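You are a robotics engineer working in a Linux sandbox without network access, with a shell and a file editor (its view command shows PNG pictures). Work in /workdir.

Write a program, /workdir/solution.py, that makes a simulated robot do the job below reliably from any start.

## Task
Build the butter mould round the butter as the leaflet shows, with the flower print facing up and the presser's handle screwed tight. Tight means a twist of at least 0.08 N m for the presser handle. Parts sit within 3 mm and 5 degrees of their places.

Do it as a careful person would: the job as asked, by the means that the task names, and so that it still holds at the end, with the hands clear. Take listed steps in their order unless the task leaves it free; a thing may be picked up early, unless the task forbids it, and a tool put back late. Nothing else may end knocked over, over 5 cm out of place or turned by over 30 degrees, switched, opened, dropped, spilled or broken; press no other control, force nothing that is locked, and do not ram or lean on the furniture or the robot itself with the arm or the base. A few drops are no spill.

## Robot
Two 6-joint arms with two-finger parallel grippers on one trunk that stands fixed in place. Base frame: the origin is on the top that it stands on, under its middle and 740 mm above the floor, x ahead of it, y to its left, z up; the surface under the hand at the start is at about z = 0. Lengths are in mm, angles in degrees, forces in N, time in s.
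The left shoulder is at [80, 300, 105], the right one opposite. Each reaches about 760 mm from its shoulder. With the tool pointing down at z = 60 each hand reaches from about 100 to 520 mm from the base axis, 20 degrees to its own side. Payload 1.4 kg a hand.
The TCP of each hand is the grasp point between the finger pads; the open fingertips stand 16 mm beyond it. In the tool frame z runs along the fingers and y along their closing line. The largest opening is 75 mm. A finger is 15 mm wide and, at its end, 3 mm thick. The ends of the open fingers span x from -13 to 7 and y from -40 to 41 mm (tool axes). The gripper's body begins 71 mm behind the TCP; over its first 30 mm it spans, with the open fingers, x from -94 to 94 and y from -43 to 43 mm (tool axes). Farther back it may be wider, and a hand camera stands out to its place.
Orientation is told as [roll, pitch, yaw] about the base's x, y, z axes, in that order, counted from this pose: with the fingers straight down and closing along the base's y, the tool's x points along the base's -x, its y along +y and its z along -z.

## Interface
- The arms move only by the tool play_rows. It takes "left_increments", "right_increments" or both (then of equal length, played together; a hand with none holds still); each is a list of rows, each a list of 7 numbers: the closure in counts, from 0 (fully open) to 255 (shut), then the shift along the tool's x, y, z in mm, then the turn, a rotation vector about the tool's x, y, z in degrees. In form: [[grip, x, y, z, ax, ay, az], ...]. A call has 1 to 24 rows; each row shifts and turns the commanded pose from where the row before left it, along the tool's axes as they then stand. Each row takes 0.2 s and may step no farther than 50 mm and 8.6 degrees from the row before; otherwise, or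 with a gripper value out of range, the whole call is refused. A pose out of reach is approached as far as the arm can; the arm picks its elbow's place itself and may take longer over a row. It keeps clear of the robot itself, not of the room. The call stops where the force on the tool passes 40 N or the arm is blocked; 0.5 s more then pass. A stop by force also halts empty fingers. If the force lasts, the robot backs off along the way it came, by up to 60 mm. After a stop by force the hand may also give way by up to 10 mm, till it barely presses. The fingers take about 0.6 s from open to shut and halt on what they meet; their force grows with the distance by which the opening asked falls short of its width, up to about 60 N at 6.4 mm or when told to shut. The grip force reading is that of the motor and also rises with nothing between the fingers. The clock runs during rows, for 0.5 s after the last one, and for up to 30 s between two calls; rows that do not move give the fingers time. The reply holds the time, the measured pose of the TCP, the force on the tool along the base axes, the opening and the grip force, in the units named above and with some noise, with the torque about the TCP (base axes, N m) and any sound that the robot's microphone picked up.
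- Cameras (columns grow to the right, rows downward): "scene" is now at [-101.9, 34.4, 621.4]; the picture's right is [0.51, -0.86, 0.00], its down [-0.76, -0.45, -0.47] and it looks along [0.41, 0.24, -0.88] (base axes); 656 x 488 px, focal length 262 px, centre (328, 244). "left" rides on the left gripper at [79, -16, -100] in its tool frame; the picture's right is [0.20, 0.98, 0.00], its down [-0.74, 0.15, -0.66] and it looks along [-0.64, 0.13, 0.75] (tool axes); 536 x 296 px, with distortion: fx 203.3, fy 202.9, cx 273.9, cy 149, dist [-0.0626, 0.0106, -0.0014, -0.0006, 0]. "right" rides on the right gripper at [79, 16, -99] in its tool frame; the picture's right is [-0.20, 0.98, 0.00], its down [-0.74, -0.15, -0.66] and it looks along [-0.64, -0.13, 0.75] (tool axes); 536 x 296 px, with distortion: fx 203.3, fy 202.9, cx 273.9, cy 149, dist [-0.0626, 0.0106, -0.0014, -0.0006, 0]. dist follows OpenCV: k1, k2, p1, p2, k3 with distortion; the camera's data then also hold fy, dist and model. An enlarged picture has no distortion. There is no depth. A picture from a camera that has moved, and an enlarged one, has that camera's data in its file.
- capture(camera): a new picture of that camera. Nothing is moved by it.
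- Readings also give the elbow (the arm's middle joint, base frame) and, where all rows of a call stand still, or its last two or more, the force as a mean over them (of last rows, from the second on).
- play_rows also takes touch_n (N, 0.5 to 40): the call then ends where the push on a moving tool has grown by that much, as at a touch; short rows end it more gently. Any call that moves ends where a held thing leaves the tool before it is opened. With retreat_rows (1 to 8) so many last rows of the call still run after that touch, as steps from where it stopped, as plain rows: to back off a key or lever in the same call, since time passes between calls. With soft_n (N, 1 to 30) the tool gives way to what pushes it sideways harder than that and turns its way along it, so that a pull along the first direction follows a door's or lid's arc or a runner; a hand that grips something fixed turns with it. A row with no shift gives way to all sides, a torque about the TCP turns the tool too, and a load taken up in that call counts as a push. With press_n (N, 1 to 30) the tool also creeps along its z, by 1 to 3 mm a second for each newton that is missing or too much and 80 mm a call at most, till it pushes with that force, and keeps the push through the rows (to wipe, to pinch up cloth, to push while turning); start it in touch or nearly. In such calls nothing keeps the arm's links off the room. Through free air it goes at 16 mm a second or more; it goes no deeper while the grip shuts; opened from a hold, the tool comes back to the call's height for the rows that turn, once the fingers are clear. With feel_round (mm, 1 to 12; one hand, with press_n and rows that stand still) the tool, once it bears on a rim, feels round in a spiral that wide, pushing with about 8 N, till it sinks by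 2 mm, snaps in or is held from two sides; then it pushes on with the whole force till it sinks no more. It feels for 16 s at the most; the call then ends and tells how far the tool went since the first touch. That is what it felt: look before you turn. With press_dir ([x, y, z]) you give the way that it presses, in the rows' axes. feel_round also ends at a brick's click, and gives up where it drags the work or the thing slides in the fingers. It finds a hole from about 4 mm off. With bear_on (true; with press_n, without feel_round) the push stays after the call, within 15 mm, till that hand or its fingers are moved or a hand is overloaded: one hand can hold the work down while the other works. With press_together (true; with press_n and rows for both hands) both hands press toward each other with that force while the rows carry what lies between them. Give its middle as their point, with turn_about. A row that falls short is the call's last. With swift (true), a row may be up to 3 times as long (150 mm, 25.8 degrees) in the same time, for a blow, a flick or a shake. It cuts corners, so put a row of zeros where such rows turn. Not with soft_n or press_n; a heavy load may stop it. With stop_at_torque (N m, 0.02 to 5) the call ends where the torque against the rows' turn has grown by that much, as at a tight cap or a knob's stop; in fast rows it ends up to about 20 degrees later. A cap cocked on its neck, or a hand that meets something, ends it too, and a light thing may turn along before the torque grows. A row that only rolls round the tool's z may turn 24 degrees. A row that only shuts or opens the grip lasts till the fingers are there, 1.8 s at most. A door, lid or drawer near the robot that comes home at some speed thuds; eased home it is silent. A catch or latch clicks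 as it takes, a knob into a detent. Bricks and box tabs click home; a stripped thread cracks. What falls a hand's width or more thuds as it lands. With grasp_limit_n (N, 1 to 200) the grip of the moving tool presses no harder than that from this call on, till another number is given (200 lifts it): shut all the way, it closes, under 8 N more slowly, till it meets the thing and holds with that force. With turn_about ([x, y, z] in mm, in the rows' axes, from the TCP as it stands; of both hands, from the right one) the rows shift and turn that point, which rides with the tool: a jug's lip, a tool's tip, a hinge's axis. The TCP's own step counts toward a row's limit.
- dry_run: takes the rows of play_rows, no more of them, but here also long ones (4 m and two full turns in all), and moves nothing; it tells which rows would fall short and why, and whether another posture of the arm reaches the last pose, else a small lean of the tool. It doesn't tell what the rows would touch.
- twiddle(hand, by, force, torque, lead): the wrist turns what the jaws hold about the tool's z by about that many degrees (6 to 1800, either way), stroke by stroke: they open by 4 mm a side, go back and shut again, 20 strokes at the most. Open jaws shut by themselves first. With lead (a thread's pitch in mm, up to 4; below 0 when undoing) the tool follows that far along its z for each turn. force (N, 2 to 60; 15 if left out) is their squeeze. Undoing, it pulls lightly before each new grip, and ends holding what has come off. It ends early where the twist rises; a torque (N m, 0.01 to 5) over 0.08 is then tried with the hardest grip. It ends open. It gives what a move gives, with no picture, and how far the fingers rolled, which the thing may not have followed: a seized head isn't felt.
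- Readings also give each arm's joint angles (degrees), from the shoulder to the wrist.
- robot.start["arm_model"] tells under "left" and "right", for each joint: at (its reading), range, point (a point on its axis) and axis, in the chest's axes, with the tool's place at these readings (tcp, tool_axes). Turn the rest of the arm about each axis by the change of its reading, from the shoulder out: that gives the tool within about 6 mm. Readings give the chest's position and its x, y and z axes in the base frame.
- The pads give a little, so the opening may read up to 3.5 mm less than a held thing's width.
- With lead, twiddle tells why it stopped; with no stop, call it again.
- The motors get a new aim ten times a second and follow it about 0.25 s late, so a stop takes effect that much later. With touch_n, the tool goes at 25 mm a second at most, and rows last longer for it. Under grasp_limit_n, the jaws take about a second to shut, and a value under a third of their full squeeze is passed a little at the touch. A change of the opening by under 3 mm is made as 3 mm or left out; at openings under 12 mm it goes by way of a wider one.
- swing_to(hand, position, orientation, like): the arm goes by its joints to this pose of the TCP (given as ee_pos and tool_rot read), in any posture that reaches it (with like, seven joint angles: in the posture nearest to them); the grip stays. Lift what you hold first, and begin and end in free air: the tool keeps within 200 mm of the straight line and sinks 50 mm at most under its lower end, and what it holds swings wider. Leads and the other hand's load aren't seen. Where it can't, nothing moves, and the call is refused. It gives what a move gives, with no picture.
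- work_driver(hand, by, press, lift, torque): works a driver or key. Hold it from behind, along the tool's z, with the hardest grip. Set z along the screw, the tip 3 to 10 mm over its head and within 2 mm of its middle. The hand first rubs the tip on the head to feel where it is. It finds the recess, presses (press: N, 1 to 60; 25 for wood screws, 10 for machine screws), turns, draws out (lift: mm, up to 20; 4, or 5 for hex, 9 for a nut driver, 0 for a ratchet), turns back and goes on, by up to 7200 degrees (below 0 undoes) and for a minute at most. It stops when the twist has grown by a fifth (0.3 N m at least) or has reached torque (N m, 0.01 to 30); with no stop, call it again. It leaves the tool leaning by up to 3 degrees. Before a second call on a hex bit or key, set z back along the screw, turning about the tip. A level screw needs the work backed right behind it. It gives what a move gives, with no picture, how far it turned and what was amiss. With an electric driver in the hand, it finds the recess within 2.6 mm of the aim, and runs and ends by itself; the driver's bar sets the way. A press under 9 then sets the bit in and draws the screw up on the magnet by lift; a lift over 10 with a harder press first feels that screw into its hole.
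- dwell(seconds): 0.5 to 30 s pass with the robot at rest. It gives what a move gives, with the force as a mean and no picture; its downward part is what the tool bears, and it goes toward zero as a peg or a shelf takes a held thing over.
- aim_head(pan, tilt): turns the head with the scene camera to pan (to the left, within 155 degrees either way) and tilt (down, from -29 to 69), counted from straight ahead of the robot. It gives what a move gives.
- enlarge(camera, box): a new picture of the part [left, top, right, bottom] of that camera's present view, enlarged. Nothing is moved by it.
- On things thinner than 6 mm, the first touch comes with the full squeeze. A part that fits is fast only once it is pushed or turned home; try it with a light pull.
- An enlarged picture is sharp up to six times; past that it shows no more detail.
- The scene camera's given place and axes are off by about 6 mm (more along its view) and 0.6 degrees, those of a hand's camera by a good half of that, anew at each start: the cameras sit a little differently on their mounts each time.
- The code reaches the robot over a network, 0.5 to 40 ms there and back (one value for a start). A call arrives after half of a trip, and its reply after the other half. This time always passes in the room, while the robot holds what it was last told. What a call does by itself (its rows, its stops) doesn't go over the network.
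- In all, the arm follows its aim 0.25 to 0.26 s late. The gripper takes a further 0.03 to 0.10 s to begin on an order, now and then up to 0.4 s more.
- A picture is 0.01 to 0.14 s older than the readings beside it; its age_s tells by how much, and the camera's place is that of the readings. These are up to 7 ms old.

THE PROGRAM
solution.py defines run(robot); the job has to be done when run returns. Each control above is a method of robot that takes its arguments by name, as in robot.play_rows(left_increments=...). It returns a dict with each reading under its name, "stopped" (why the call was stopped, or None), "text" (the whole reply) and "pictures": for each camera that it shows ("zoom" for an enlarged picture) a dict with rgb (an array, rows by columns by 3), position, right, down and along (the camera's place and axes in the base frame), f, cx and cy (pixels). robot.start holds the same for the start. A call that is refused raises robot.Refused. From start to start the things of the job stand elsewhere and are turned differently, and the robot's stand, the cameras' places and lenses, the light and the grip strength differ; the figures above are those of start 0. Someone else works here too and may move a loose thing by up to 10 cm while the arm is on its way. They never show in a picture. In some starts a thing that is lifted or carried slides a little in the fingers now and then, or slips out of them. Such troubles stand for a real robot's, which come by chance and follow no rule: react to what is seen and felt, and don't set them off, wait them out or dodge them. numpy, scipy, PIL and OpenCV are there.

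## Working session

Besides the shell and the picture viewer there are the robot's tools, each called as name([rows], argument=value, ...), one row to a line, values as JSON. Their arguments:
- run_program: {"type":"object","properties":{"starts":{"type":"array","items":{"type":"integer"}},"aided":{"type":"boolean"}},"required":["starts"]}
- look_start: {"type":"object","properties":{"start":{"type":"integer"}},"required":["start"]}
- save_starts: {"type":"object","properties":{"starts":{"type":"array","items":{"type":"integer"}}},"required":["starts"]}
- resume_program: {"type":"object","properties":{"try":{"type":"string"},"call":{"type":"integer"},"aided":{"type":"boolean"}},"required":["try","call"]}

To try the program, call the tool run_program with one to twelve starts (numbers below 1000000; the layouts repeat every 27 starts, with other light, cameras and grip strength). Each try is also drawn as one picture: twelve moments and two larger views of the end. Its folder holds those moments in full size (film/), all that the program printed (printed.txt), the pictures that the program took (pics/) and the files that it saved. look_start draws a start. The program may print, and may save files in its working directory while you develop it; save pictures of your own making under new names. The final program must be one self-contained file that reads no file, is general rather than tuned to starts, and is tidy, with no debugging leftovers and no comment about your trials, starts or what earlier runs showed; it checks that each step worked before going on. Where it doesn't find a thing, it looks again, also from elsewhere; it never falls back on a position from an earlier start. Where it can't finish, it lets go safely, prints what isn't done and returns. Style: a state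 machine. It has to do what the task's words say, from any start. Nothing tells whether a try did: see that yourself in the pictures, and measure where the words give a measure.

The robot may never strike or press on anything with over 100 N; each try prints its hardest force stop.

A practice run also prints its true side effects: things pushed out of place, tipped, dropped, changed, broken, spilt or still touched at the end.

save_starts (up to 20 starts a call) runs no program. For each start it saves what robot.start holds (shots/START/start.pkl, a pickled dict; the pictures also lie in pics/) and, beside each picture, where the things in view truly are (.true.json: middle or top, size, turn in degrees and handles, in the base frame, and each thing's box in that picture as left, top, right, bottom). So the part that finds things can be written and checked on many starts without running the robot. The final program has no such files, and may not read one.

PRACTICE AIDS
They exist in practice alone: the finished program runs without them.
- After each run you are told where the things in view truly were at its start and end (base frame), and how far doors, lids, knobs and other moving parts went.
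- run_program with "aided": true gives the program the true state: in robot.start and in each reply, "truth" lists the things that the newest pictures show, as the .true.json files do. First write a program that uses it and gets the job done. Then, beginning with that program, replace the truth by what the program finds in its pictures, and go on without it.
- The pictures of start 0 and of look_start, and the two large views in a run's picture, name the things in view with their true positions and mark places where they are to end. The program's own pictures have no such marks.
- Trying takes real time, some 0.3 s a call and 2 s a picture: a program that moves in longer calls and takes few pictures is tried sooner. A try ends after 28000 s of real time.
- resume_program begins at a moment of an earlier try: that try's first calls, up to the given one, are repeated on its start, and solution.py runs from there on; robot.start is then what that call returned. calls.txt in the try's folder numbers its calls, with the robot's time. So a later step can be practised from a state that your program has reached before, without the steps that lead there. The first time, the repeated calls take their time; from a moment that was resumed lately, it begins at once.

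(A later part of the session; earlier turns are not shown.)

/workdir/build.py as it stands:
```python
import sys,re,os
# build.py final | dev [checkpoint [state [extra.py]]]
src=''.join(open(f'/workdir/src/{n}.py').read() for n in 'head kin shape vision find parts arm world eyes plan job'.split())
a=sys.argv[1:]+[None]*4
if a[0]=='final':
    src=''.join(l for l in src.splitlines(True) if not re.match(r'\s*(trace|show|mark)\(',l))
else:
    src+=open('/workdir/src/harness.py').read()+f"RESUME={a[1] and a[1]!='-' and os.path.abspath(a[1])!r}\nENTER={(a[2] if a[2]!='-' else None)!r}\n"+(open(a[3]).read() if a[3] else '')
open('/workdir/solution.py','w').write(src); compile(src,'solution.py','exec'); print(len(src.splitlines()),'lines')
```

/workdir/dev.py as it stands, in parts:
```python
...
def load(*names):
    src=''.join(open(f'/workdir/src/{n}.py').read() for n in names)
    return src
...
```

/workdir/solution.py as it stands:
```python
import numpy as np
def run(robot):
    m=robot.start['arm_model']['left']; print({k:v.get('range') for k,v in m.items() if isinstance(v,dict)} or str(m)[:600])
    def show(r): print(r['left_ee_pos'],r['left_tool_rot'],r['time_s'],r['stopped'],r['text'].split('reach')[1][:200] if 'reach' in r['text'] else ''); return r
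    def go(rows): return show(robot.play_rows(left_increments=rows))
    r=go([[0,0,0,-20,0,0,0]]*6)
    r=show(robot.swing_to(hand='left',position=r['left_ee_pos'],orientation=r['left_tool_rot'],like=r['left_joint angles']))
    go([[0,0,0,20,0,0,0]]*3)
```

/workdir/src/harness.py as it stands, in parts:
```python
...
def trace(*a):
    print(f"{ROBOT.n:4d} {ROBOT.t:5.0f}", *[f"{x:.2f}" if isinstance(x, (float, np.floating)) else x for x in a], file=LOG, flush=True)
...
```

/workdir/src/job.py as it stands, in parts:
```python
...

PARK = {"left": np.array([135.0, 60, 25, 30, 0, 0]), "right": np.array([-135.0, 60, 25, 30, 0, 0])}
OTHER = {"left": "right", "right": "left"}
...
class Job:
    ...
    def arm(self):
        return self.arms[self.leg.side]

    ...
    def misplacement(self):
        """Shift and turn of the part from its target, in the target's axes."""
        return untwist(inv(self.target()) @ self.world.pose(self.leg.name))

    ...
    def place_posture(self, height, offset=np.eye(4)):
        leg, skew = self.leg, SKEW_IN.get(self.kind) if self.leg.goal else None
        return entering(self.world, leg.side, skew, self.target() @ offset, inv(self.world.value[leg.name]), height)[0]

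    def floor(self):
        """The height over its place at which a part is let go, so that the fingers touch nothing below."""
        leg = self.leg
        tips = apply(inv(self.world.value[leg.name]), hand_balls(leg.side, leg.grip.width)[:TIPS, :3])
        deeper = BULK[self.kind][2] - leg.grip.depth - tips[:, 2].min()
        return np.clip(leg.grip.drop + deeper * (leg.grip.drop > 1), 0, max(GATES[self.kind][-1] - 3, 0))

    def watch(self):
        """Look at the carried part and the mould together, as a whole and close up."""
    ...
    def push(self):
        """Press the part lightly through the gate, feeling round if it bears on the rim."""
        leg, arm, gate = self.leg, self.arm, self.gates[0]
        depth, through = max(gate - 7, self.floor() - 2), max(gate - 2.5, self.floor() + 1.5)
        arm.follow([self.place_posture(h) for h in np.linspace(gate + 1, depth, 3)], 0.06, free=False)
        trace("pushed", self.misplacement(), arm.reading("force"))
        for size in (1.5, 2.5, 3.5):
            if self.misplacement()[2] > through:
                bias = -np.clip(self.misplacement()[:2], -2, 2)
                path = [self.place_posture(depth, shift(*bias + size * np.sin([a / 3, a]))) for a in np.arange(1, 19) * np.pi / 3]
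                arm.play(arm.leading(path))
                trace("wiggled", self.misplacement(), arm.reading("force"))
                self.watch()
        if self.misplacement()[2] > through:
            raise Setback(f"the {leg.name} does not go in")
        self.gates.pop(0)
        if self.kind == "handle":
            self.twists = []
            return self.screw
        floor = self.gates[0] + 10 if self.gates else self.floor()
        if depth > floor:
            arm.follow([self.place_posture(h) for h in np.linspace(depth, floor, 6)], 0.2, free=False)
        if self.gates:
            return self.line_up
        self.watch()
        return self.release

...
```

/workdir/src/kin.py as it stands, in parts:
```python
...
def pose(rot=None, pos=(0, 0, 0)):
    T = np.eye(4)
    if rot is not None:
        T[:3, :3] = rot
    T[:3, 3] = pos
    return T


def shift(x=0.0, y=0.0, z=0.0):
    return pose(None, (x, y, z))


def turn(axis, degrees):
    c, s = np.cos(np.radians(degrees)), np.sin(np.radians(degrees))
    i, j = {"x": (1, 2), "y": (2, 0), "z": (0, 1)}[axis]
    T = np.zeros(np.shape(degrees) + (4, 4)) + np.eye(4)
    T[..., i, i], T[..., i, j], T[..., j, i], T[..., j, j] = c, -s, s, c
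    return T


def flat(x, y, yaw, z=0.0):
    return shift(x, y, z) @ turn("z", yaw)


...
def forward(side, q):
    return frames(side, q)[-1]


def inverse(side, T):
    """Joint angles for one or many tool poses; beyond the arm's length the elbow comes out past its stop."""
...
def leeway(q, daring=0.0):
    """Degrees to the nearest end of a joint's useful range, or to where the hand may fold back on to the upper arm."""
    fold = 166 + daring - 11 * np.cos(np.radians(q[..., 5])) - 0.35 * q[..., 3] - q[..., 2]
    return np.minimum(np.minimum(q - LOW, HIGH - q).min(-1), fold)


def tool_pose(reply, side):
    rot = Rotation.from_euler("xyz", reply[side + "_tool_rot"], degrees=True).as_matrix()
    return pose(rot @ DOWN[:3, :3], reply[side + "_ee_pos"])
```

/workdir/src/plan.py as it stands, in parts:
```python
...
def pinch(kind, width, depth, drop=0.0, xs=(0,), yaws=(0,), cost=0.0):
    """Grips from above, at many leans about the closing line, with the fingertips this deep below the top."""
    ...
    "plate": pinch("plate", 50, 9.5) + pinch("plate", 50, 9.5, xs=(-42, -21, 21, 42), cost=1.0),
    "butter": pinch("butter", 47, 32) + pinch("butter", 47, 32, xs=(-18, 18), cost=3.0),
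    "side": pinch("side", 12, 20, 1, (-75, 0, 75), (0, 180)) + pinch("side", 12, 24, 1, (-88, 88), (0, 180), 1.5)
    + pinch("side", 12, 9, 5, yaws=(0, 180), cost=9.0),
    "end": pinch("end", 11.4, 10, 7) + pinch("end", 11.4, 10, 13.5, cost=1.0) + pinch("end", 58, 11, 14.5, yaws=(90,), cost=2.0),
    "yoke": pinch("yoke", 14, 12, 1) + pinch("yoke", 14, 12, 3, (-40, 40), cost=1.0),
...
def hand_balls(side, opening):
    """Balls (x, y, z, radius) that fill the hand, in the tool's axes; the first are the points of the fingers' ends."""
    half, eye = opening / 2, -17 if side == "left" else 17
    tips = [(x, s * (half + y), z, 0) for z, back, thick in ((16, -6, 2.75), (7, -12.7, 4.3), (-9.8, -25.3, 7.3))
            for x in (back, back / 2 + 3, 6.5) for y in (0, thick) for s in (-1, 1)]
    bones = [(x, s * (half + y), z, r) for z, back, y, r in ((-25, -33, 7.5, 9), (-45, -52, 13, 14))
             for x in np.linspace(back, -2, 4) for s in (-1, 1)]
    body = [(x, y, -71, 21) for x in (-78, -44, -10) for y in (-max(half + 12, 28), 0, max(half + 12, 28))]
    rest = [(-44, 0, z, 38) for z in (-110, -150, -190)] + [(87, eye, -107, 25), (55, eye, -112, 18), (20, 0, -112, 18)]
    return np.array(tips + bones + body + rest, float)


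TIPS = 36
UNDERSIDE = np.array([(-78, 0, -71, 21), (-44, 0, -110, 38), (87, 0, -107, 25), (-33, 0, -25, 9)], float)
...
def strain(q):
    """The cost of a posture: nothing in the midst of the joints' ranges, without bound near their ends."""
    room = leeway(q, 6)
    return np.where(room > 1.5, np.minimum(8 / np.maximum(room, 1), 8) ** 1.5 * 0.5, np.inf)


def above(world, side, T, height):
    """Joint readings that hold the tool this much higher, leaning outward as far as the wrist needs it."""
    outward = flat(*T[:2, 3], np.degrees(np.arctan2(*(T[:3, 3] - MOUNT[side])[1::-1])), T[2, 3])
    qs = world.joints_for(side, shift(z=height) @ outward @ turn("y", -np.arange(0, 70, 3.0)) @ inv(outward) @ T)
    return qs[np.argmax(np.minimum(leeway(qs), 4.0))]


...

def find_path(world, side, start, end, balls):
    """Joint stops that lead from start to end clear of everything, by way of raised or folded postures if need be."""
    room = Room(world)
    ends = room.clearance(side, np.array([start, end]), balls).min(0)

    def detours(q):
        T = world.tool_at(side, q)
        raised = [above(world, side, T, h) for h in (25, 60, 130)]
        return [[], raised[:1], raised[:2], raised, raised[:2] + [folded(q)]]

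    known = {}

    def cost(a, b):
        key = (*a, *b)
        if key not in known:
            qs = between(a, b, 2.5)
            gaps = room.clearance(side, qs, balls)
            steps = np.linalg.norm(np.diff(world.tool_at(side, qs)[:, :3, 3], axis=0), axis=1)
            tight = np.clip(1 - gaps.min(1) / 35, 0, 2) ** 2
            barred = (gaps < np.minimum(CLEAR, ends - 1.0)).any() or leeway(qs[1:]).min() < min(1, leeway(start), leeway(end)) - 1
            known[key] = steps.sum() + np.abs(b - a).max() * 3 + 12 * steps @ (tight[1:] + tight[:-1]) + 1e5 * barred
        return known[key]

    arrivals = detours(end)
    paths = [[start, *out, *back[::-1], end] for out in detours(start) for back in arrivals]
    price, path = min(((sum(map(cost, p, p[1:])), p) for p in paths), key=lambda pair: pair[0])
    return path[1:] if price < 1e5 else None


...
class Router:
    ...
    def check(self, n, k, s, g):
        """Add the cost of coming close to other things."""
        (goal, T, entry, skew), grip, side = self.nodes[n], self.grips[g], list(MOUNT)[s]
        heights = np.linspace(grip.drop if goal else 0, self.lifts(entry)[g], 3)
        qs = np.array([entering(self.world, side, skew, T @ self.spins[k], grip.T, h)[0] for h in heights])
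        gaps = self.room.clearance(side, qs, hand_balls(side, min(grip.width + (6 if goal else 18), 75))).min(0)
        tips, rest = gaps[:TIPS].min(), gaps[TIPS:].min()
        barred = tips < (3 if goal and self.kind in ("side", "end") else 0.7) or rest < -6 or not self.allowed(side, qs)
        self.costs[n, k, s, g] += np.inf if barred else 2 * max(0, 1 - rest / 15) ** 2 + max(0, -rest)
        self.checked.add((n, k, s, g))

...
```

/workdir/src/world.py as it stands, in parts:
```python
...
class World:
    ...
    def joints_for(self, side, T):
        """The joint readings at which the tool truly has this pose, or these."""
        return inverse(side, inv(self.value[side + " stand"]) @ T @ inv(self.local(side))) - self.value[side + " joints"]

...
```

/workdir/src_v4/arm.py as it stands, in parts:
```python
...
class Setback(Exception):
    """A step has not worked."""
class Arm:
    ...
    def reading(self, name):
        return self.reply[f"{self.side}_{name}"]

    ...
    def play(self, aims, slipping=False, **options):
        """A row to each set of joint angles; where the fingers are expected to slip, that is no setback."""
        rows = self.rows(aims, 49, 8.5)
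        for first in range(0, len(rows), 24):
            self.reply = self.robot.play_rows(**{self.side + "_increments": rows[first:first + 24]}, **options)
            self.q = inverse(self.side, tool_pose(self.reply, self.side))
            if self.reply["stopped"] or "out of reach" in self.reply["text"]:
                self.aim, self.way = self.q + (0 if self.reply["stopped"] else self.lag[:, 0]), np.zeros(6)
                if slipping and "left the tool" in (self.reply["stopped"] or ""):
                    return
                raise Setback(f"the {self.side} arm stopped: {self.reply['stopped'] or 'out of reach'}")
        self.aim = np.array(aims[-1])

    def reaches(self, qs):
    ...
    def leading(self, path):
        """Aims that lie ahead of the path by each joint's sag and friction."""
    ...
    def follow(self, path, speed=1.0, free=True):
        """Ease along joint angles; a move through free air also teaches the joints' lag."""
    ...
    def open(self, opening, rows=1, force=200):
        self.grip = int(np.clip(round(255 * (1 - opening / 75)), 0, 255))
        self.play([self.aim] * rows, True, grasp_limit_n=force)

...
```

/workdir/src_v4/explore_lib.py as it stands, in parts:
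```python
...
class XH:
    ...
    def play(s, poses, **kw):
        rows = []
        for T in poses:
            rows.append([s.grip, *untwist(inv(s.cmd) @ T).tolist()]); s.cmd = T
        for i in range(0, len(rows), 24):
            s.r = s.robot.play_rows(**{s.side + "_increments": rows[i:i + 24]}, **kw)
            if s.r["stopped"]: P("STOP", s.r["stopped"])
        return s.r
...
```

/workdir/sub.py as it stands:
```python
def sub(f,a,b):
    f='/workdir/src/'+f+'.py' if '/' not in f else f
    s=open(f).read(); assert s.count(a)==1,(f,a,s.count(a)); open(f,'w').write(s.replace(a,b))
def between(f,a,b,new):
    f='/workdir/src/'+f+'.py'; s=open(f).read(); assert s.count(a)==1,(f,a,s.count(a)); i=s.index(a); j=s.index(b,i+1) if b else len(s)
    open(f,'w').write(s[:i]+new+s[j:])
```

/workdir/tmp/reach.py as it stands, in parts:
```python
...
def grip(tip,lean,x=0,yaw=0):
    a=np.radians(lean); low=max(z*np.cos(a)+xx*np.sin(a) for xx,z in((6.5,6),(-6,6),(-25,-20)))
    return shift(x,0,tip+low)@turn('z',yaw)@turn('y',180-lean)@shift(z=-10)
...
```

```bash
cd /workdir && cat src/vision.py; cat tmp/x.py; cat sm.sh lg.sh f.sh; cat /tmp/pp.sh; cat tmp/p1.py
```

```text
# ---------------------------------------------------------------- fitting shapes to pictures

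class View:
    """An undistorted picture and the pose of its camera."""

    def __init__(self, picture, T=None):
        rgb = np.ascontiguousarray(picture["rgb"])
        self.f, self.centre = picture["f"], np.array([picture["cx"], picture["cy"]]) - 0.5
        self.size = np.array(rgb.shape[1::-1])
        if picture.get("dist") is not None:
            lens = np.array([[self.f, 0, self.centre[0]], [0, picture["fy"], self.centre[1]], [0, 0, 1]])
            ideal = lens.copy()
            ideal[1, 1] = self.f
            rgb = cv2.undistort(rgb, lens, np.array(picture["dist"], float), None, ideal)
        self.rgb = rgb
        self.T = camera_pose(picture) if T is None else T
        self.colour = tint_of(rgb)
        self.slopes = {}

    def project(self, points):
        p = apply(inv(self.T), points)
        return self.centre + self.f * p[..., :2] / np.maximum(p[..., 2:], 1.0)

    def rays(self, pixels):
        return np.c_[(pixels - self.centre) / self.f, np.ones(len(pixels))] @ self.T[:3, :3].T

    def covers(self, pixels, border=3):
        return ((pixels > border) & (pixels < self.size - 1 - border)).all(-1)

    def gradient(self, blur, pixels, normals):
        """The change of colour across the picture along the normals, scaled to a step's height."""
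        if blur not in self.slopes:
            soft = cv2.GaussianBlur(self.colour, (0, 0), blur) * np.float32(2.5 * np.hypot(blur, 1.0) / 8)
            self.slopes[blur] = cv2.Sobel(soft, -1, 1, 0), cv2.Sobel(soft, -1, 0, 1)
        gx, gy = (lookup(g, pixels) for g in self.slopes[blur])
        return gx * normals[:, None, :1].astype(np.float32) + gy * normals[:, None, 1:].astype(np.float32)


def camera_pose(picture):
    axes = np.c_[picture["right"], picture["down"], picture["along"]]
    return pose(Rotation.from_matrix(axes).as_matrix(), picture["position"])


def lookup(image, pixels):
    pixels = pixels.astype(np.float32)
    return cv2.remap(image, pixels[..., 0], pixels[..., 1], cv2.INTER_LINEAR, borderMode=cv2.BORDER_CONSTANT)


def adjoint(T):
    """Carries a small motion (mm, degrees) from the axes of T into the axes that T is given in."""
    R, p = T[:3, :3], T[:3, 3]
    return np.block([[R, np.radians(np.cross(p, R.T).T)], [np.zeros((3, 3)), R]])


def spread(sigmas, T=np.eye(4)):
    """The covariance of independent errors that act along and about the axes of T."""
    A = adjoint(T) * np.asarray(sigmas, float)
    return A @ A.T


class Samples:
    """Points on the edges of a shape that a view shows, with the step in colour to expect across each."""

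    def __init__(self, shape, T, view, others, spacing):
        self.view = view
        placed = shape.moved(T)
        eye = view.T[:3, 3]
        a, b, n1, n2 = placed.edges.transpose(1, 0, 2)
        front1, front2 = ((eye - a) * n1).sum(1) > 0, ((eye - a) * n2).sum(1) > 0
        shown = (front1 != front2) | (placed.creased & front1)
        length = np.linalg.norm(b - a, axis=1)
        depth = np.maximum(np.linalg.norm((a + b) / 2 - eye, axis=1), 40.0)
        count = np.where(shown, np.ceil(length * view.f / depth / spacing), 0).astype(int)
        edge = np.repeat(np.arange(len(a)), count)
        along = (np.arange(len(edge)) - np.repeat(np.cumsum(count) - count, count) + 0.5) / count[edge]
        way = (b - a)[edge] / length[edge, None]
        points = a[edge] + way * (along * length[edge])[:, None]
        pixels = view.project(points)
        tangent = (view.project(points + 0.1 * way) - pixels) * 10
        stretch = np.linalg.norm(tangent, axis=1) + 1e-9
        normals = np.c_[tangent[:, 1], -tangent[:, 0]] / stretch[:, None]
        weight = np.minimum(stretch * length[edge] / count[edge] / spacing, 1.5)
        keep = view.covers(pixels) & ((points - eye) @ view.T[:3, 2] > 20)
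        edge, points, pixels, normals, weight = (v[keep] for v in (edge, points, pixels, normals, weight))
        keep = np.zeros(len(edge), bool)
        step = np.zeros((len(edge), 3))
        if len(edge):
            scene = Shape.joined([placed, others])
            distance = (points - eye) @ view.T[:3, 2]
            clear = (n1 + n2)[edge] * 0.35
            keep = scene.cast(eye, points + clear - eye)[0] > 0.995
            (reach1, tint1), (reach2, tint2) = (scene.cast(eye, view.rays(pixels + s * normals)) for s in (2.0, -2.0))
            for s in (3.5, -3.5):
                keep &= others.cast(eye, view.rays(pixels + s * normals))[0] > distance - 3
            step = np.where(placed.contrast[edge].any(1)[:, None], placed.contrast[edge], tint1 - tint2)
            weight = weight * np.where(np.linalg.norm(step, axis=1) > 15, 1.0, 0.5)
        self.edge, self.pixels, self.normals, self.weight = (v[keep] for v in (edge, pixels, normals, weight))
        self.points = apply(inv(T), points[keep])
        height = np.linalg.norm(step[keep], axis=1)
        self.unsigned = np.interp(height, [15, 30, 60], [1, 0.7, 0]).astype(np.float32)
        self.scale = view.f / np.linalg.norm(points[keep] - eye, axis=1)
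        self.step = (step[keep] / np.maximum(height, 1)[:, None]).astype(np.float32)

    def response(self, pixels, blur):
        """How much each place looks like the sample's edge, in steps of colour."""
        g = self.view.gradient(blur, pixels, self.normals)
        size = np.sqrt((g * g).sum(2))
        agree = (g * self.step[:, None]).sum(2)
        return np.clip(1.5 * agree, self.unsigned[:, None] * size, size)

    def motion(self, T):
        """Pixels per mm and per degree that the samples move with the shape."""
        here = self.view.project(apply(T, self.points))
        return np.stack([(self.view.project(apply(T @ twist(d), self.points)) - here) * 100 for d in np.eye(6) / 100], -1)

    def offsets(self, T, reach):
        """The distance along each normal to the edge in the picture, and how far to trust it."""
        way = np.arange(-reach - 1, reach + 1.01, 0.5)
        here = self.view.project(apply(T, self.points))
        line = here[:, None] + self.normals[:, None] * way[None, :, None]
        side = (self.normals[:, ::-1] * [1.3, -1.3])[:, None]
        profile = sum(self.response(line + k * side, 0.8) for k in (-1, 0, 1)) / 3
        mid, before, after = profile[:, 1:-1], profile[:, :-2], profile[:, 2:]
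        merit = (mid >= before) * (mid > after) * mid / (mid + 25) * np.exp(-0.5 * (way[1:-1] / (0.7 * reach)) ** 2)
        rows, best = np.arange(len(here)), merit.argmax(1)
        m, b, a = mid[rows, best], before[rows, best], after[rows, best]
        offset = way[best + 1] + 0.25 * (a - b) / np.maximum(2 * m - a - b, 1e-6)
        trust = np.where(merit[rows, best] > 0, m * m / (m * m + 15.0 ** 2), 0)
        return np.where(trust > 0, offset, 0), trust


Fit = namedtuple("Fit", "T cov support amount weakest")


def refine(shape, T, prior, cov, view, others, reaches):
    """Draw the shape's edges onto those in the picture, held by what was known before; a whole edge may be a little off."""
    known = np.linalg.inv(cov + 1e-8 * np.eye(6))
    for reach in reaches:
        s = Samples(shape, T, view, others, 7.0)
        if not len(s.edge):
            return Fit(T, cov, 0.0, 0.0, 0.0)
        J = (s.motion(T) * s.normals[:, :, None]).sum(1)
        noise = (0.7 + 0.2 * reach) ** 2 + np.bincount(s.edge, s.weight)[s.edge] * (0.15 * s.scale) ** 2
        reach = np.hypot(reach, 0.6 * s.scale.mean())
        for _ in range(2):
            offset, trust = s.offsets(T, reach)
            away, move = untwist(inv(prior) @ T), np.zeros(6)
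            for scale in np.array([0.6, 0.4, 0.3, 0.25]) * reach:
                w = s.weight * trust / (1 + ((offset - J @ move) / scale) ** 2) ** 2 / noise
                info = known + J.T @ (w[:, None] * J)
                move = np.linalg.solve(info, J.T @ (w * offset) - known @ away)
            T = T @ twist(move)
    met = s.weight * trust * np.exp(-0.5 * ((offset - J @ move) / np.hypot(1.2, 0.3 * s.scale)) ** 2)
    borne, due = (J[:, :3].T @ (w[:, None] * J[:, :3]) + 3 * np.mean(J[:, :3] ** 2) * np.eye(3) for w in (met, s.weight))
    weakest = np.linalg.eigvals(np.linalg.solve(due, borne)).real.min()
    return Fit(T, np.linalg.inv(info), met.sum() / s.weight.sum(), s.weight.sum(), weakest)


def guesses(shape, T, cov, view, others, most):
    """The likeliest poses on a grid along the three ways in which the picture is least sure."""
    s = Samples(shape, T, view, others, 7.0)
    if len(s.edge) > 160:
        s = Samples(shape, T, view, others, 7.0 * len(s.edge) / 160)
    if len(s.edge) < 8:
        return [T]
    root = np.linalg.cholesky(cov + 1e-8 * np.eye(6))
    motion = s.motion(T) @ root
    _, size, ways = np.linalg.svd(motion.reshape(-1, 6) / np.sqrt(len(s.edge)), full_matrices=False)
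    blur = float(np.clip(np.round((125 * size[:3].prod() / 6000) ** (1 / 3) / 1.5), 1.5, 6))
    axes = [np.linspace(-2.8, 2.8, 2 * min(int(2.8 * v / (1.5 * blur)) + 1, 20) + 1) for v in size[:3]]
    grid = np.stack(np.meshgrid(*axes, indexing="ij"), -1).reshape(-1, 3)
    grid = grid[np.linalg.norm(grid, axis=1) < 3.2]
    moves = grid @ ways[:3]
    r = s.response(s.pixels[:, None] + (motion @ moves.T).transpose(0, 2, 1), blur)
    score = s.weight @ (r / (r + 30)) / s.weight.sum() - 0.004 * (grid ** 2).sum(1)
    found, top = [], score.max()
    while len(found) < most and score.max() > 0.8 * top - 0.01:
        best = score.argmax()
        found.append(T @ twist(root @ moves[best]))
        score[np.linalg.norm((grid - grid[best]) * size[:3], axis=1) < 4 * blur] = -1
    return found


def fit(shape, T, cov, view, others, tries):
    """The pose of a shape that is near T, with covariance cov in its own axes."""
    doubt = np.sqrt(np.trace(cov[:3, :3]) + np.trace(cov[3:, 3:]) / 3) * view.f / max(np.linalg.norm((T - view.T)[:3, 3]), 80)
    if tries and doubt > 3:
        rough = [refine(shape, start, T, cov, view, others, (9, 5, 3)) for start in guesses(shape, T, cov, view, others, tries)]
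        start = max(rough, key=lambda f: f.support * np.sqrt(f.amount)).T
    else:
        start = refine(shape, T, T, cov, view, others, (np.clip(2.5 * doubt, 4, 10),)).T
    return refine(shape, start, T, cov, view, others, (4, 2.5))
PATIENCE=4
#!/bin/bash
# sm.sh RUN... : one summary per run
for r in "$@"; do for d in runs/$r*; do echo "## ${d#runs/}: $(grep -c wiggled $d/log.txt) wig; $(grep ' LEG ' $d/log.txt | awk '{printf "%s%s ", substr($4,1,2), ($0 ~ /None/ ? "~" : "")}')"; grep 'SETBACK\|STOPPED\|SOUND\|TEXT\|Error' $d/log.txt | sed 's/  */ /g; s/\[ /[/g' | awk '{k=$0; sub(/^ *[0-9]+ [0-9]+/,"",k); if(k!=p) print $1 k; p=k}' | cut -c1-130 | head -${N:-8}; done; done
#!/bin/bash
# lg.sh RUN [from [to]] : filtered log
grep -v ' note \| travel \| identify \| scenery \| == \| dry \| no mishap \| off ' runs/$1*/log.txt | awk -v a=${2:-0} -v b=${3:-99999} '($1+0>=a && $1+0<=b) || $1+0==0' | sed 's/  */ /g; s/\[ /[/g' | cut -c1-170
#!/bin/bash
# f.sh RUN from to PATTERN [width]
echo "# $1"; grep -v ' travel \| == \| dry ' runs/$1/log.txt | awk -v a=$2 -v b=$3 '($1+0>=a && $1+0<=b)' | sed 's/  */ /g; s/\[ /[/g; s/np.float64//g' | grep "$4" | cut -c1-${5:-150}
cd /workdir; python3 tmp/p1.py $(seq 0 13) > /tmp/pa.txt & python3 tmp/p1.py $(seq 14 26) > /tmp/pb.txt; wait; cat /tmp/pa.txt /tmp/pb.txt
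exec(open('dev.py').read()); exec(load('find','arm','world','eyes','plan'))
KIND={'butter mould base':'base','flower print plate':'plate','chilled butter block':'butter','grooved side board':'side','end board':'end','clamping yoke':'yoke','presser plate':'presser','presser handle':'handle','milk setting bowl':'bowl','butter saucer':'saucer','leaflet':'leaflet','board rack':'rack','cream crock':'crock'}
def truth_world(n):
    class R: start=pickle.load(open(f'shots/{n}/start.pkl','rb'))
    arms={s:Arm(R,s) for s in MOUNT}; w=World(arms,R.start); seen=set(); c=0
    for f in glob.glob(f'shots/{n}/pics/*.true.json'):
        for x in json.load(open(f))['things']:
            k=KIND[x['name']]; key=(k,*x['centre'])
            if key in seen or k in('side','end'): continue
            seen.add(key); T=flat(*x['centre'][:2],x['yaw']+{'yoke':90,'handle':-90,'leaflet':180}.get(k,0))
            if k=='yoke': c+=1; k=f'yoke {c}'
            w.put(k,T@(LYING if k=='handle' else shift(z=x['foot_top_z'][0]+3*(k=='base'))),np.eye(6))
    for b,T in IN_RACK.items(): w.put(b,T,np.eye(6),'rack')
    return w
free=lambda p:(p[:,0]>60).all() and (np.abs(p[:,1])<500).all()
if __name__=='__main__':
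  for n in [int(a) for a in sys.argv[1:]] or range(27):
    w=truth_world(n); out=[]; t0=time.time(); busy=None; filled=set(); done=set()
    for kind in ('plate','butter','side','side','end','end','yoke','yoke','presser','handle'):
        names=[m for m in w.things() if kind_of(m)==kind and m not in done]
        goals={g:w.pose('base')@T for g,T in PLACES.items() if kind_of(g)==kind and g not in filled}
        if not names: out.append(kind[:2]+':?'); continue
        s=kind[:2]+':'
        for _ in range(4):
            leg=choose_leg(w,names,goals,busy,free,lambda s,q:True)
            if leg is None: s+='NONE'; g=list(goals)[0]; w.put(names[0],PLACES[g],np.eye(6),'base'); filled.add(g); done.add(names[0]); break
            busy=leg.side; G=leg.grip.T; lean=np.degrees(np.arctan2(-G[2,0],-G[2,2]))
            s+=f"{leg.side[0]}{lean:.0f}"+('o' if kind not in('side','handle') and abs(G[0,3])>12 else '')+('e' if leg.grip.width==58 else 'c' if kind=='side' and leg.grip.depth<12 else '')
            if leg.goal: s+=f'({leg.cost:.0f})' if leg.cost>3 else ''; w.put(leg.name,PLACES[leg.goal],np.eye(6),'base'); filled.add(leg.goal); done.add(leg.name); break
            s+='>'; w.put(leg.name,leg.place,np.eye(6))
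        out.append(s)
    print(n,' '.join(out),f'{time.time()-t0:.0f}s',flush=True)
```

```bash
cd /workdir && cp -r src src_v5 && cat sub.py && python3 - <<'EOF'
from sub import *
# grips
sub('plan','''    "butter": pinch("butter", 47, 32) + pinch("butter", 47, 32, xs=(-18, 18), cost=3.0),''','''    "butter": pinch("butter", 47, 32),''')
sub('plan','''    "end": pinch("end", 11.4, 10, 7) + pinch("end", 11.4, 10, 13.5, cost=1.0) + pinch("end", 58, 11, 14.5, yaws=(90,), cost=2.0),''',
'''    "end": pinch("end", 11.4, 6.5, 0.5) + pinch("end", 11.4, 6.5, 0.5, (-13, 13), cost=1.0) + pinch("end", 11.4, 10, 9.5, cost=6.0)
    + pinch("end", 58, 11, 14.5, yaws=(90,), cost=10.0),''')
sub('plan','''for z, back, thick in ((16, -6, 2.75), (7, -12.7, 4.3), (-9.8, -25.3, 7.3))''','''for z, back, thick in ((16, -6, 2.75), (8, -12, 4.2), (0, -18, 5.6), (-9.8, -25.3, 7.3))''')
sub('plan','TIPS = 36','TIPS = 48')
sub('plan','''tips < (3 if goal and self.kind in ("side", "end") else 0.7)''','''tips < (3 if goal and self.kind == "side" else 0.9)''')
between('plan','def above(','def find_path(','''def leaning(world, side, T, pivot, step, room, daring=0.0):
    """Joint readings for the tool's pose T, leaned outward about a point as far as the wrist needs it."""
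    outward = flat(*pivot[:2], np.degrees(np.arctan2(*(pivot - MOUNT[side])[1::-1])), pivot[2])
    qs = world.joints_for(side, outward @ turn("y", -step * np.arange(24)) @ inv(outward) @ T)
    return qs[np.argmax(np.minimum(leeway(qs, daring), room))]


def above(world, side, T, height):
    """Joint readings that hold the tool this much higher."""
    return leaning(world, side, shift(z=height) @ T, T[:3, 3] + height * UP, 3.0, 4.0)


def entering(world, side, skew, T, hold, height):
    """Joint readings, and their cost, that hold a part this much above the pose T, tipped as far as reach asks and fit allows."""
    pivot, heights, limits = skew or (0, [0], [0])
    skews = np.linspace(-1, 1, 21 if skew else 1) * np.interp(height, heights, limits)
    tools = shift(z=height) @ T @ shift(z=pivot) @ turn("x", skews) @ shift(z=-pivot) @ hold
    qs = world.joints_for(side, tools)
    costs = strain(qs) + np.abs(skews) / 3
    if np.isfinite(costs.min()):
        return qs[costs.argmin()], costs.min()
    return leaning(world, side, tools[leeway(qs).argmax()], T[:3, 3] + height * UP, 0.25, 1.5, 6.0), np.inf


''')
# arm
sub('arm','''            if self.reply["stopped"] or "out of reach" in self.reply["text"]:
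                self.aim, self.way = self.q + (0 if self.reply["stopped"] else self.lag[:, 0]), np.zeros(6)
                if slipping and "left the tool" in (self.reply["stopped"] or ""):
                    return
                raise Setback(f"the {self.side} arm stopped: {self.reply['stopped'] or 'out of reach'}")
        self.aim = np.array(aims[-1])
''','''            if self.reply["stopped"]:
                self.aim, self.way = self.q, np.zeros(6)
                if slipping and "left the tool" in self.reply["stopped"]:
                    return
                raise Setback(f"the {self.side} arm stopped: {self.reply['stopped']}")
            if "out of reach" in self.reply["text"]:
                self.take_aim()
                if np.abs(self.aim - aims[-1]).max() < 4:
                    return
                raise Setback(f"the {self.side} arm fell short")
        self.aim = aims[-1]

    def take_aim(self):
        """After a row has fallen short, tell the arm anew where to be, so that the next rows start from a known pose."""
        self.aim, self.way = np.minimum(self.q + self.lag[:, 0], HIGH - 0.3), np.zeros(6)
        T = forward(self.side, self.aim) @ inv(DOWN)
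        self.reply = self.robot.swing_to(hand=self.side, position=T[:3, 3].tolist(), like=list(self.reading("joint angles")),
                                         orientation=Rotation.from_matrix(T[:3, :3]).as_euler("xyz", degrees=True).tolist())
        self.q = inverse(self.side, tool_pose(self.reply, self.side))
''')
sub('arm','''        rows = self.rows(aims, 49, 8.5)
''','''        aims = np.minimum(aims, HIGH - 0.1)
        rows = self.rows(aims, 49, 8.5)
''')
sub('job','''np.array([135.0, 60, 25, 30, 0, 0]), "right": np.array([-135.0, 60, 25, 30, 0, 0])''','''np.array([135.0, 55, 35, 28, 0, 0]), "right": np.array([-135.0, 55, 35, 28, 0, 0])''')
sub('job','''deeper * (leg.grip.drop > 1)''','''deeper * (leg.grip.drop > 1 or self.kind == "end")''')
between('job','''        arm.follow([self.place_posture(h) for h in np.linspace(gate + 1, depth, 3)], 0.06, free=False)''','''        self.gates.pop(0)''','''        bias = np.zeros(2)
        for size in (0, 1.0, 2.0, 3.0):
            if size:
                phases = np.arange(21) * np.pi / 3
                heights = gate + np.interp(phases, [2, 10], [2.5, -3.5])
                arm.play(arm.leading([self.place_posture(h, shift(*bias + size * np.sin([a / 3, a]))) for h, a in zip(heights, phases)]))
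            arm.follow([self.place_posture(h, shift(*bias)) for h in np.linspace(gate + (-3.5 if size else 1), depth, 3)], 0.06, free=False)
            trace("pushed", size, self.misplacement(), arm.reading("force"))
            if self.misplacement()[2] > through:
                bias = np.clip(bias - 0.7 * self.misplacement()[:2], -2, 2)
                self.watch()
            if self.misplacement()[2] <= through:
                break
        else:
            raise Setback(f"the {leg.name} does not go in")
''')
EOF
grep -n "def find_path\|self.gates.pop" src/plan.py src/job.py; python3 -c "
import pickle; s=pickle.load(open('/workdir/shots/0/start.pkl','rb')); print([k for k in s])"; sed -i 's/grep -c wiggled/grep -c "pushed [1-3]"/' sm.sh; bash /tmp/pp.sh
```

```text
def sub(f,a,b):
    f='/workdir/src/'+f+'.py' if '/' not in f else f
    s=open(f).read(); assert s.count(a)==1,(f,a,s.count(a)); open(f,'w').write(s.replace(a,b))
def between(f,a,b,new):
    f='/workdir/src/'+f+'.py'; s=open(f).read(); assert s.count(a)==1,(f,a,s.count(a)); i=s.index(a); j=s.index(b,i+1) if b else len(s)
    open(f,'w').write(s[:i]+new+s[j:])
src/plan.py:135:def find_path(world, side, start, end, balls):
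src/job.py:363:        self.gates.pop(0)
['stopped', 'text', 'time_s', 'left_ee_pos', 'left_tool_rot', 'left_force', 'left_torque', 'left_opening', 'left_finger_force', 'left_joint angles', 'left_elbow', 'right_ee_pos', 'right_tool_rot', 'right_force', 'right_torque', 'right_opening', 'right_finger_force', 'right_joint angles', 'right_elbow', 'chest position', 'chest axes', 'head pan, tilt', 'pictures', 'arm_model']
0 pl:l10 bu:l10 si:l15 si:l0>l20 en:l30 en:l-15(4) yo:l15 yo:l-35o(6) pr:l15 ha:l50>l15 3s
1 pl:r-20>r15 bu:r15 si:l15 si:l15 en:l20 en:l25 yo:l15 yo:l20 pr:l25 ha:r-65>l-45>l10 4s
2 pl:l10 bu:l30 si:l0 si:l-15 en:l20 en:l30 yo:l15 yo:l40 pr:r40o(3) ha:r50>l20(3) 3s
3 pl:l15 bu:l20 si:l30 si:r30 en:r30 en:r50 yo:l20 yo:? pr:r15 ha:r-45>r20(3) 3s
4 pl:l10 bu:r15 si:l15 si:l20 en:l-20 en:r30 yo:r15 yo:l15 pr:r25 ha:r-85>r-40>r15 4s
5 pl:r-5 bu:r15 si:r15 si:l15 en:l25 en:r30 yo:l20 yo:l35 pr:r10 ha:r100>r-40>r15 4s
6 pl:l-10o(4) bu:l-20>l10 si:l10 si:l10>l15 en:l20 en:l20(3) yo:l10 yo:l-25 pr:l15 ha:l85>l-40>l10 4s
7 pl:? bu:r10 si:r10 si:r20>r10 en:l35 en:l45 yo:l30 yo:l40 pr:r10 ha:r100>l-40>r10 4s
8 pl:l10 bu:l15 si:l15 si:l15>l10 en:l35 en:l55(4) yo:l-20 yo:l50(5) pr:l15 ha:r-40>l20(4) 3s
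9 pl:r10 bu:r-5 si:r10 si:r25 en:r20 en:r20 yo:r20 yo:r40 pr:r-5 ha:r105>l-40>r15 4s
10 pl:r0 bu:r0 si:r20 si:r0 en:l40 en:l55 yo:r-15 yo:l30 pr:r10 ha:r75>r50>r10 5s
11 pl:r15 bu:r10 si:r10 si:l-15>r20 en:l40 en:l45 yo:l35 yo:r10 pr:r15 ha:r-45>r10 4s
12 pl:l5 bu:l15 si:l10 si:l5>l5 en:l5 en:l-5(5) yo:l-5 yo:l-10(3) pr:l15 ha:l-40>l10 3s
13 pl:r5 bu:r15 si:r10 si:l45 en:r30 en:r40(4) yo:r-15 yo:l15>r-35 pr:r40 ha:r50>r20 4s
14 pl:r-20 bu:r-10 si:r25 si:r15>r0 en:r20 en:r25 yo:r20 yo:l-5>r20 pr:r20 ha:r-40>r15 5s
15 pl:r15 bu:r5 si:r25 si:l10 en:l25 en:r45 yo:r15 yo:r30 pr:r10 ha:r-40>r10 3s
16 pl:l5 bu:l45 si:l10 si:l5 en:l-15 en:l15 yo:l15 yo:l-10 pr:r-10>l10 ha:r-45>l10 3s
17 pl:l0 bu:l-10 si:l35 si:l0(4) en:l25 en:l25 yo:l20 yo:l15 pr:l-5 ha:r-40>l20 3s
18 pl:r-10 bu:r5 si:r5 si:r20 en:r20 en:r20 yo:r10 yo:l-25(3) pr:r5 ha:r-45>r10 3s
19 pl:l5 bu:r20 si:l10 si:l15 en:l20 en:l25 yo:l10 yo:r20 pr:r15 ha:r-85>r50>l10 4s
20 pl:r15 bu:r-15 si:r5 si:r-5 en:r20 en:r20 yo:r25 yo:l10>r20 pr:r-5 ha:r50>r15 4s
21 pl:r-10 bu:r-10 si:l10 si:l20 en:r30 en:r50 yo:l15 yo:l45(4) pr:r-15 ha:r50>l15 5s
22 pl:l10 bu:r-15 si:l10 si:l5 en:r45 en:l5>r35 yo:l-10 yo:l-30(5) pr:r-25(3) ha:r-45>l20(4) 4s
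23 pl:l5 bu:l15 si:l10 si:l10>l5 en:l5 en:l15>r55 yo:l20 yo:l35(5) pr:l15 ha:r50>l15 4s
24 pl:r-5 bu:r10 si:r40 si:l45>r30 en:l35 en:l40 yo:l35 yo:l40 pr:r0 ha:r75>r-40>r10 4s
25 pl:r-10 bu:r0 si:r20 si:l35 en:l45 en:r25 yo:r-10 yo:r15 pr:r10 ha:r-45>r10 4s
26 pl:l30 bu:l10 si:l10 si:l5 en:l20 en:l20 yo:l15 yo:l20 pr:l-20 ha:r50>l10 4s
```

```bash
cd /workdir && python3 build.py dev - - tmp/x.py
```

```text
2137 lines
```

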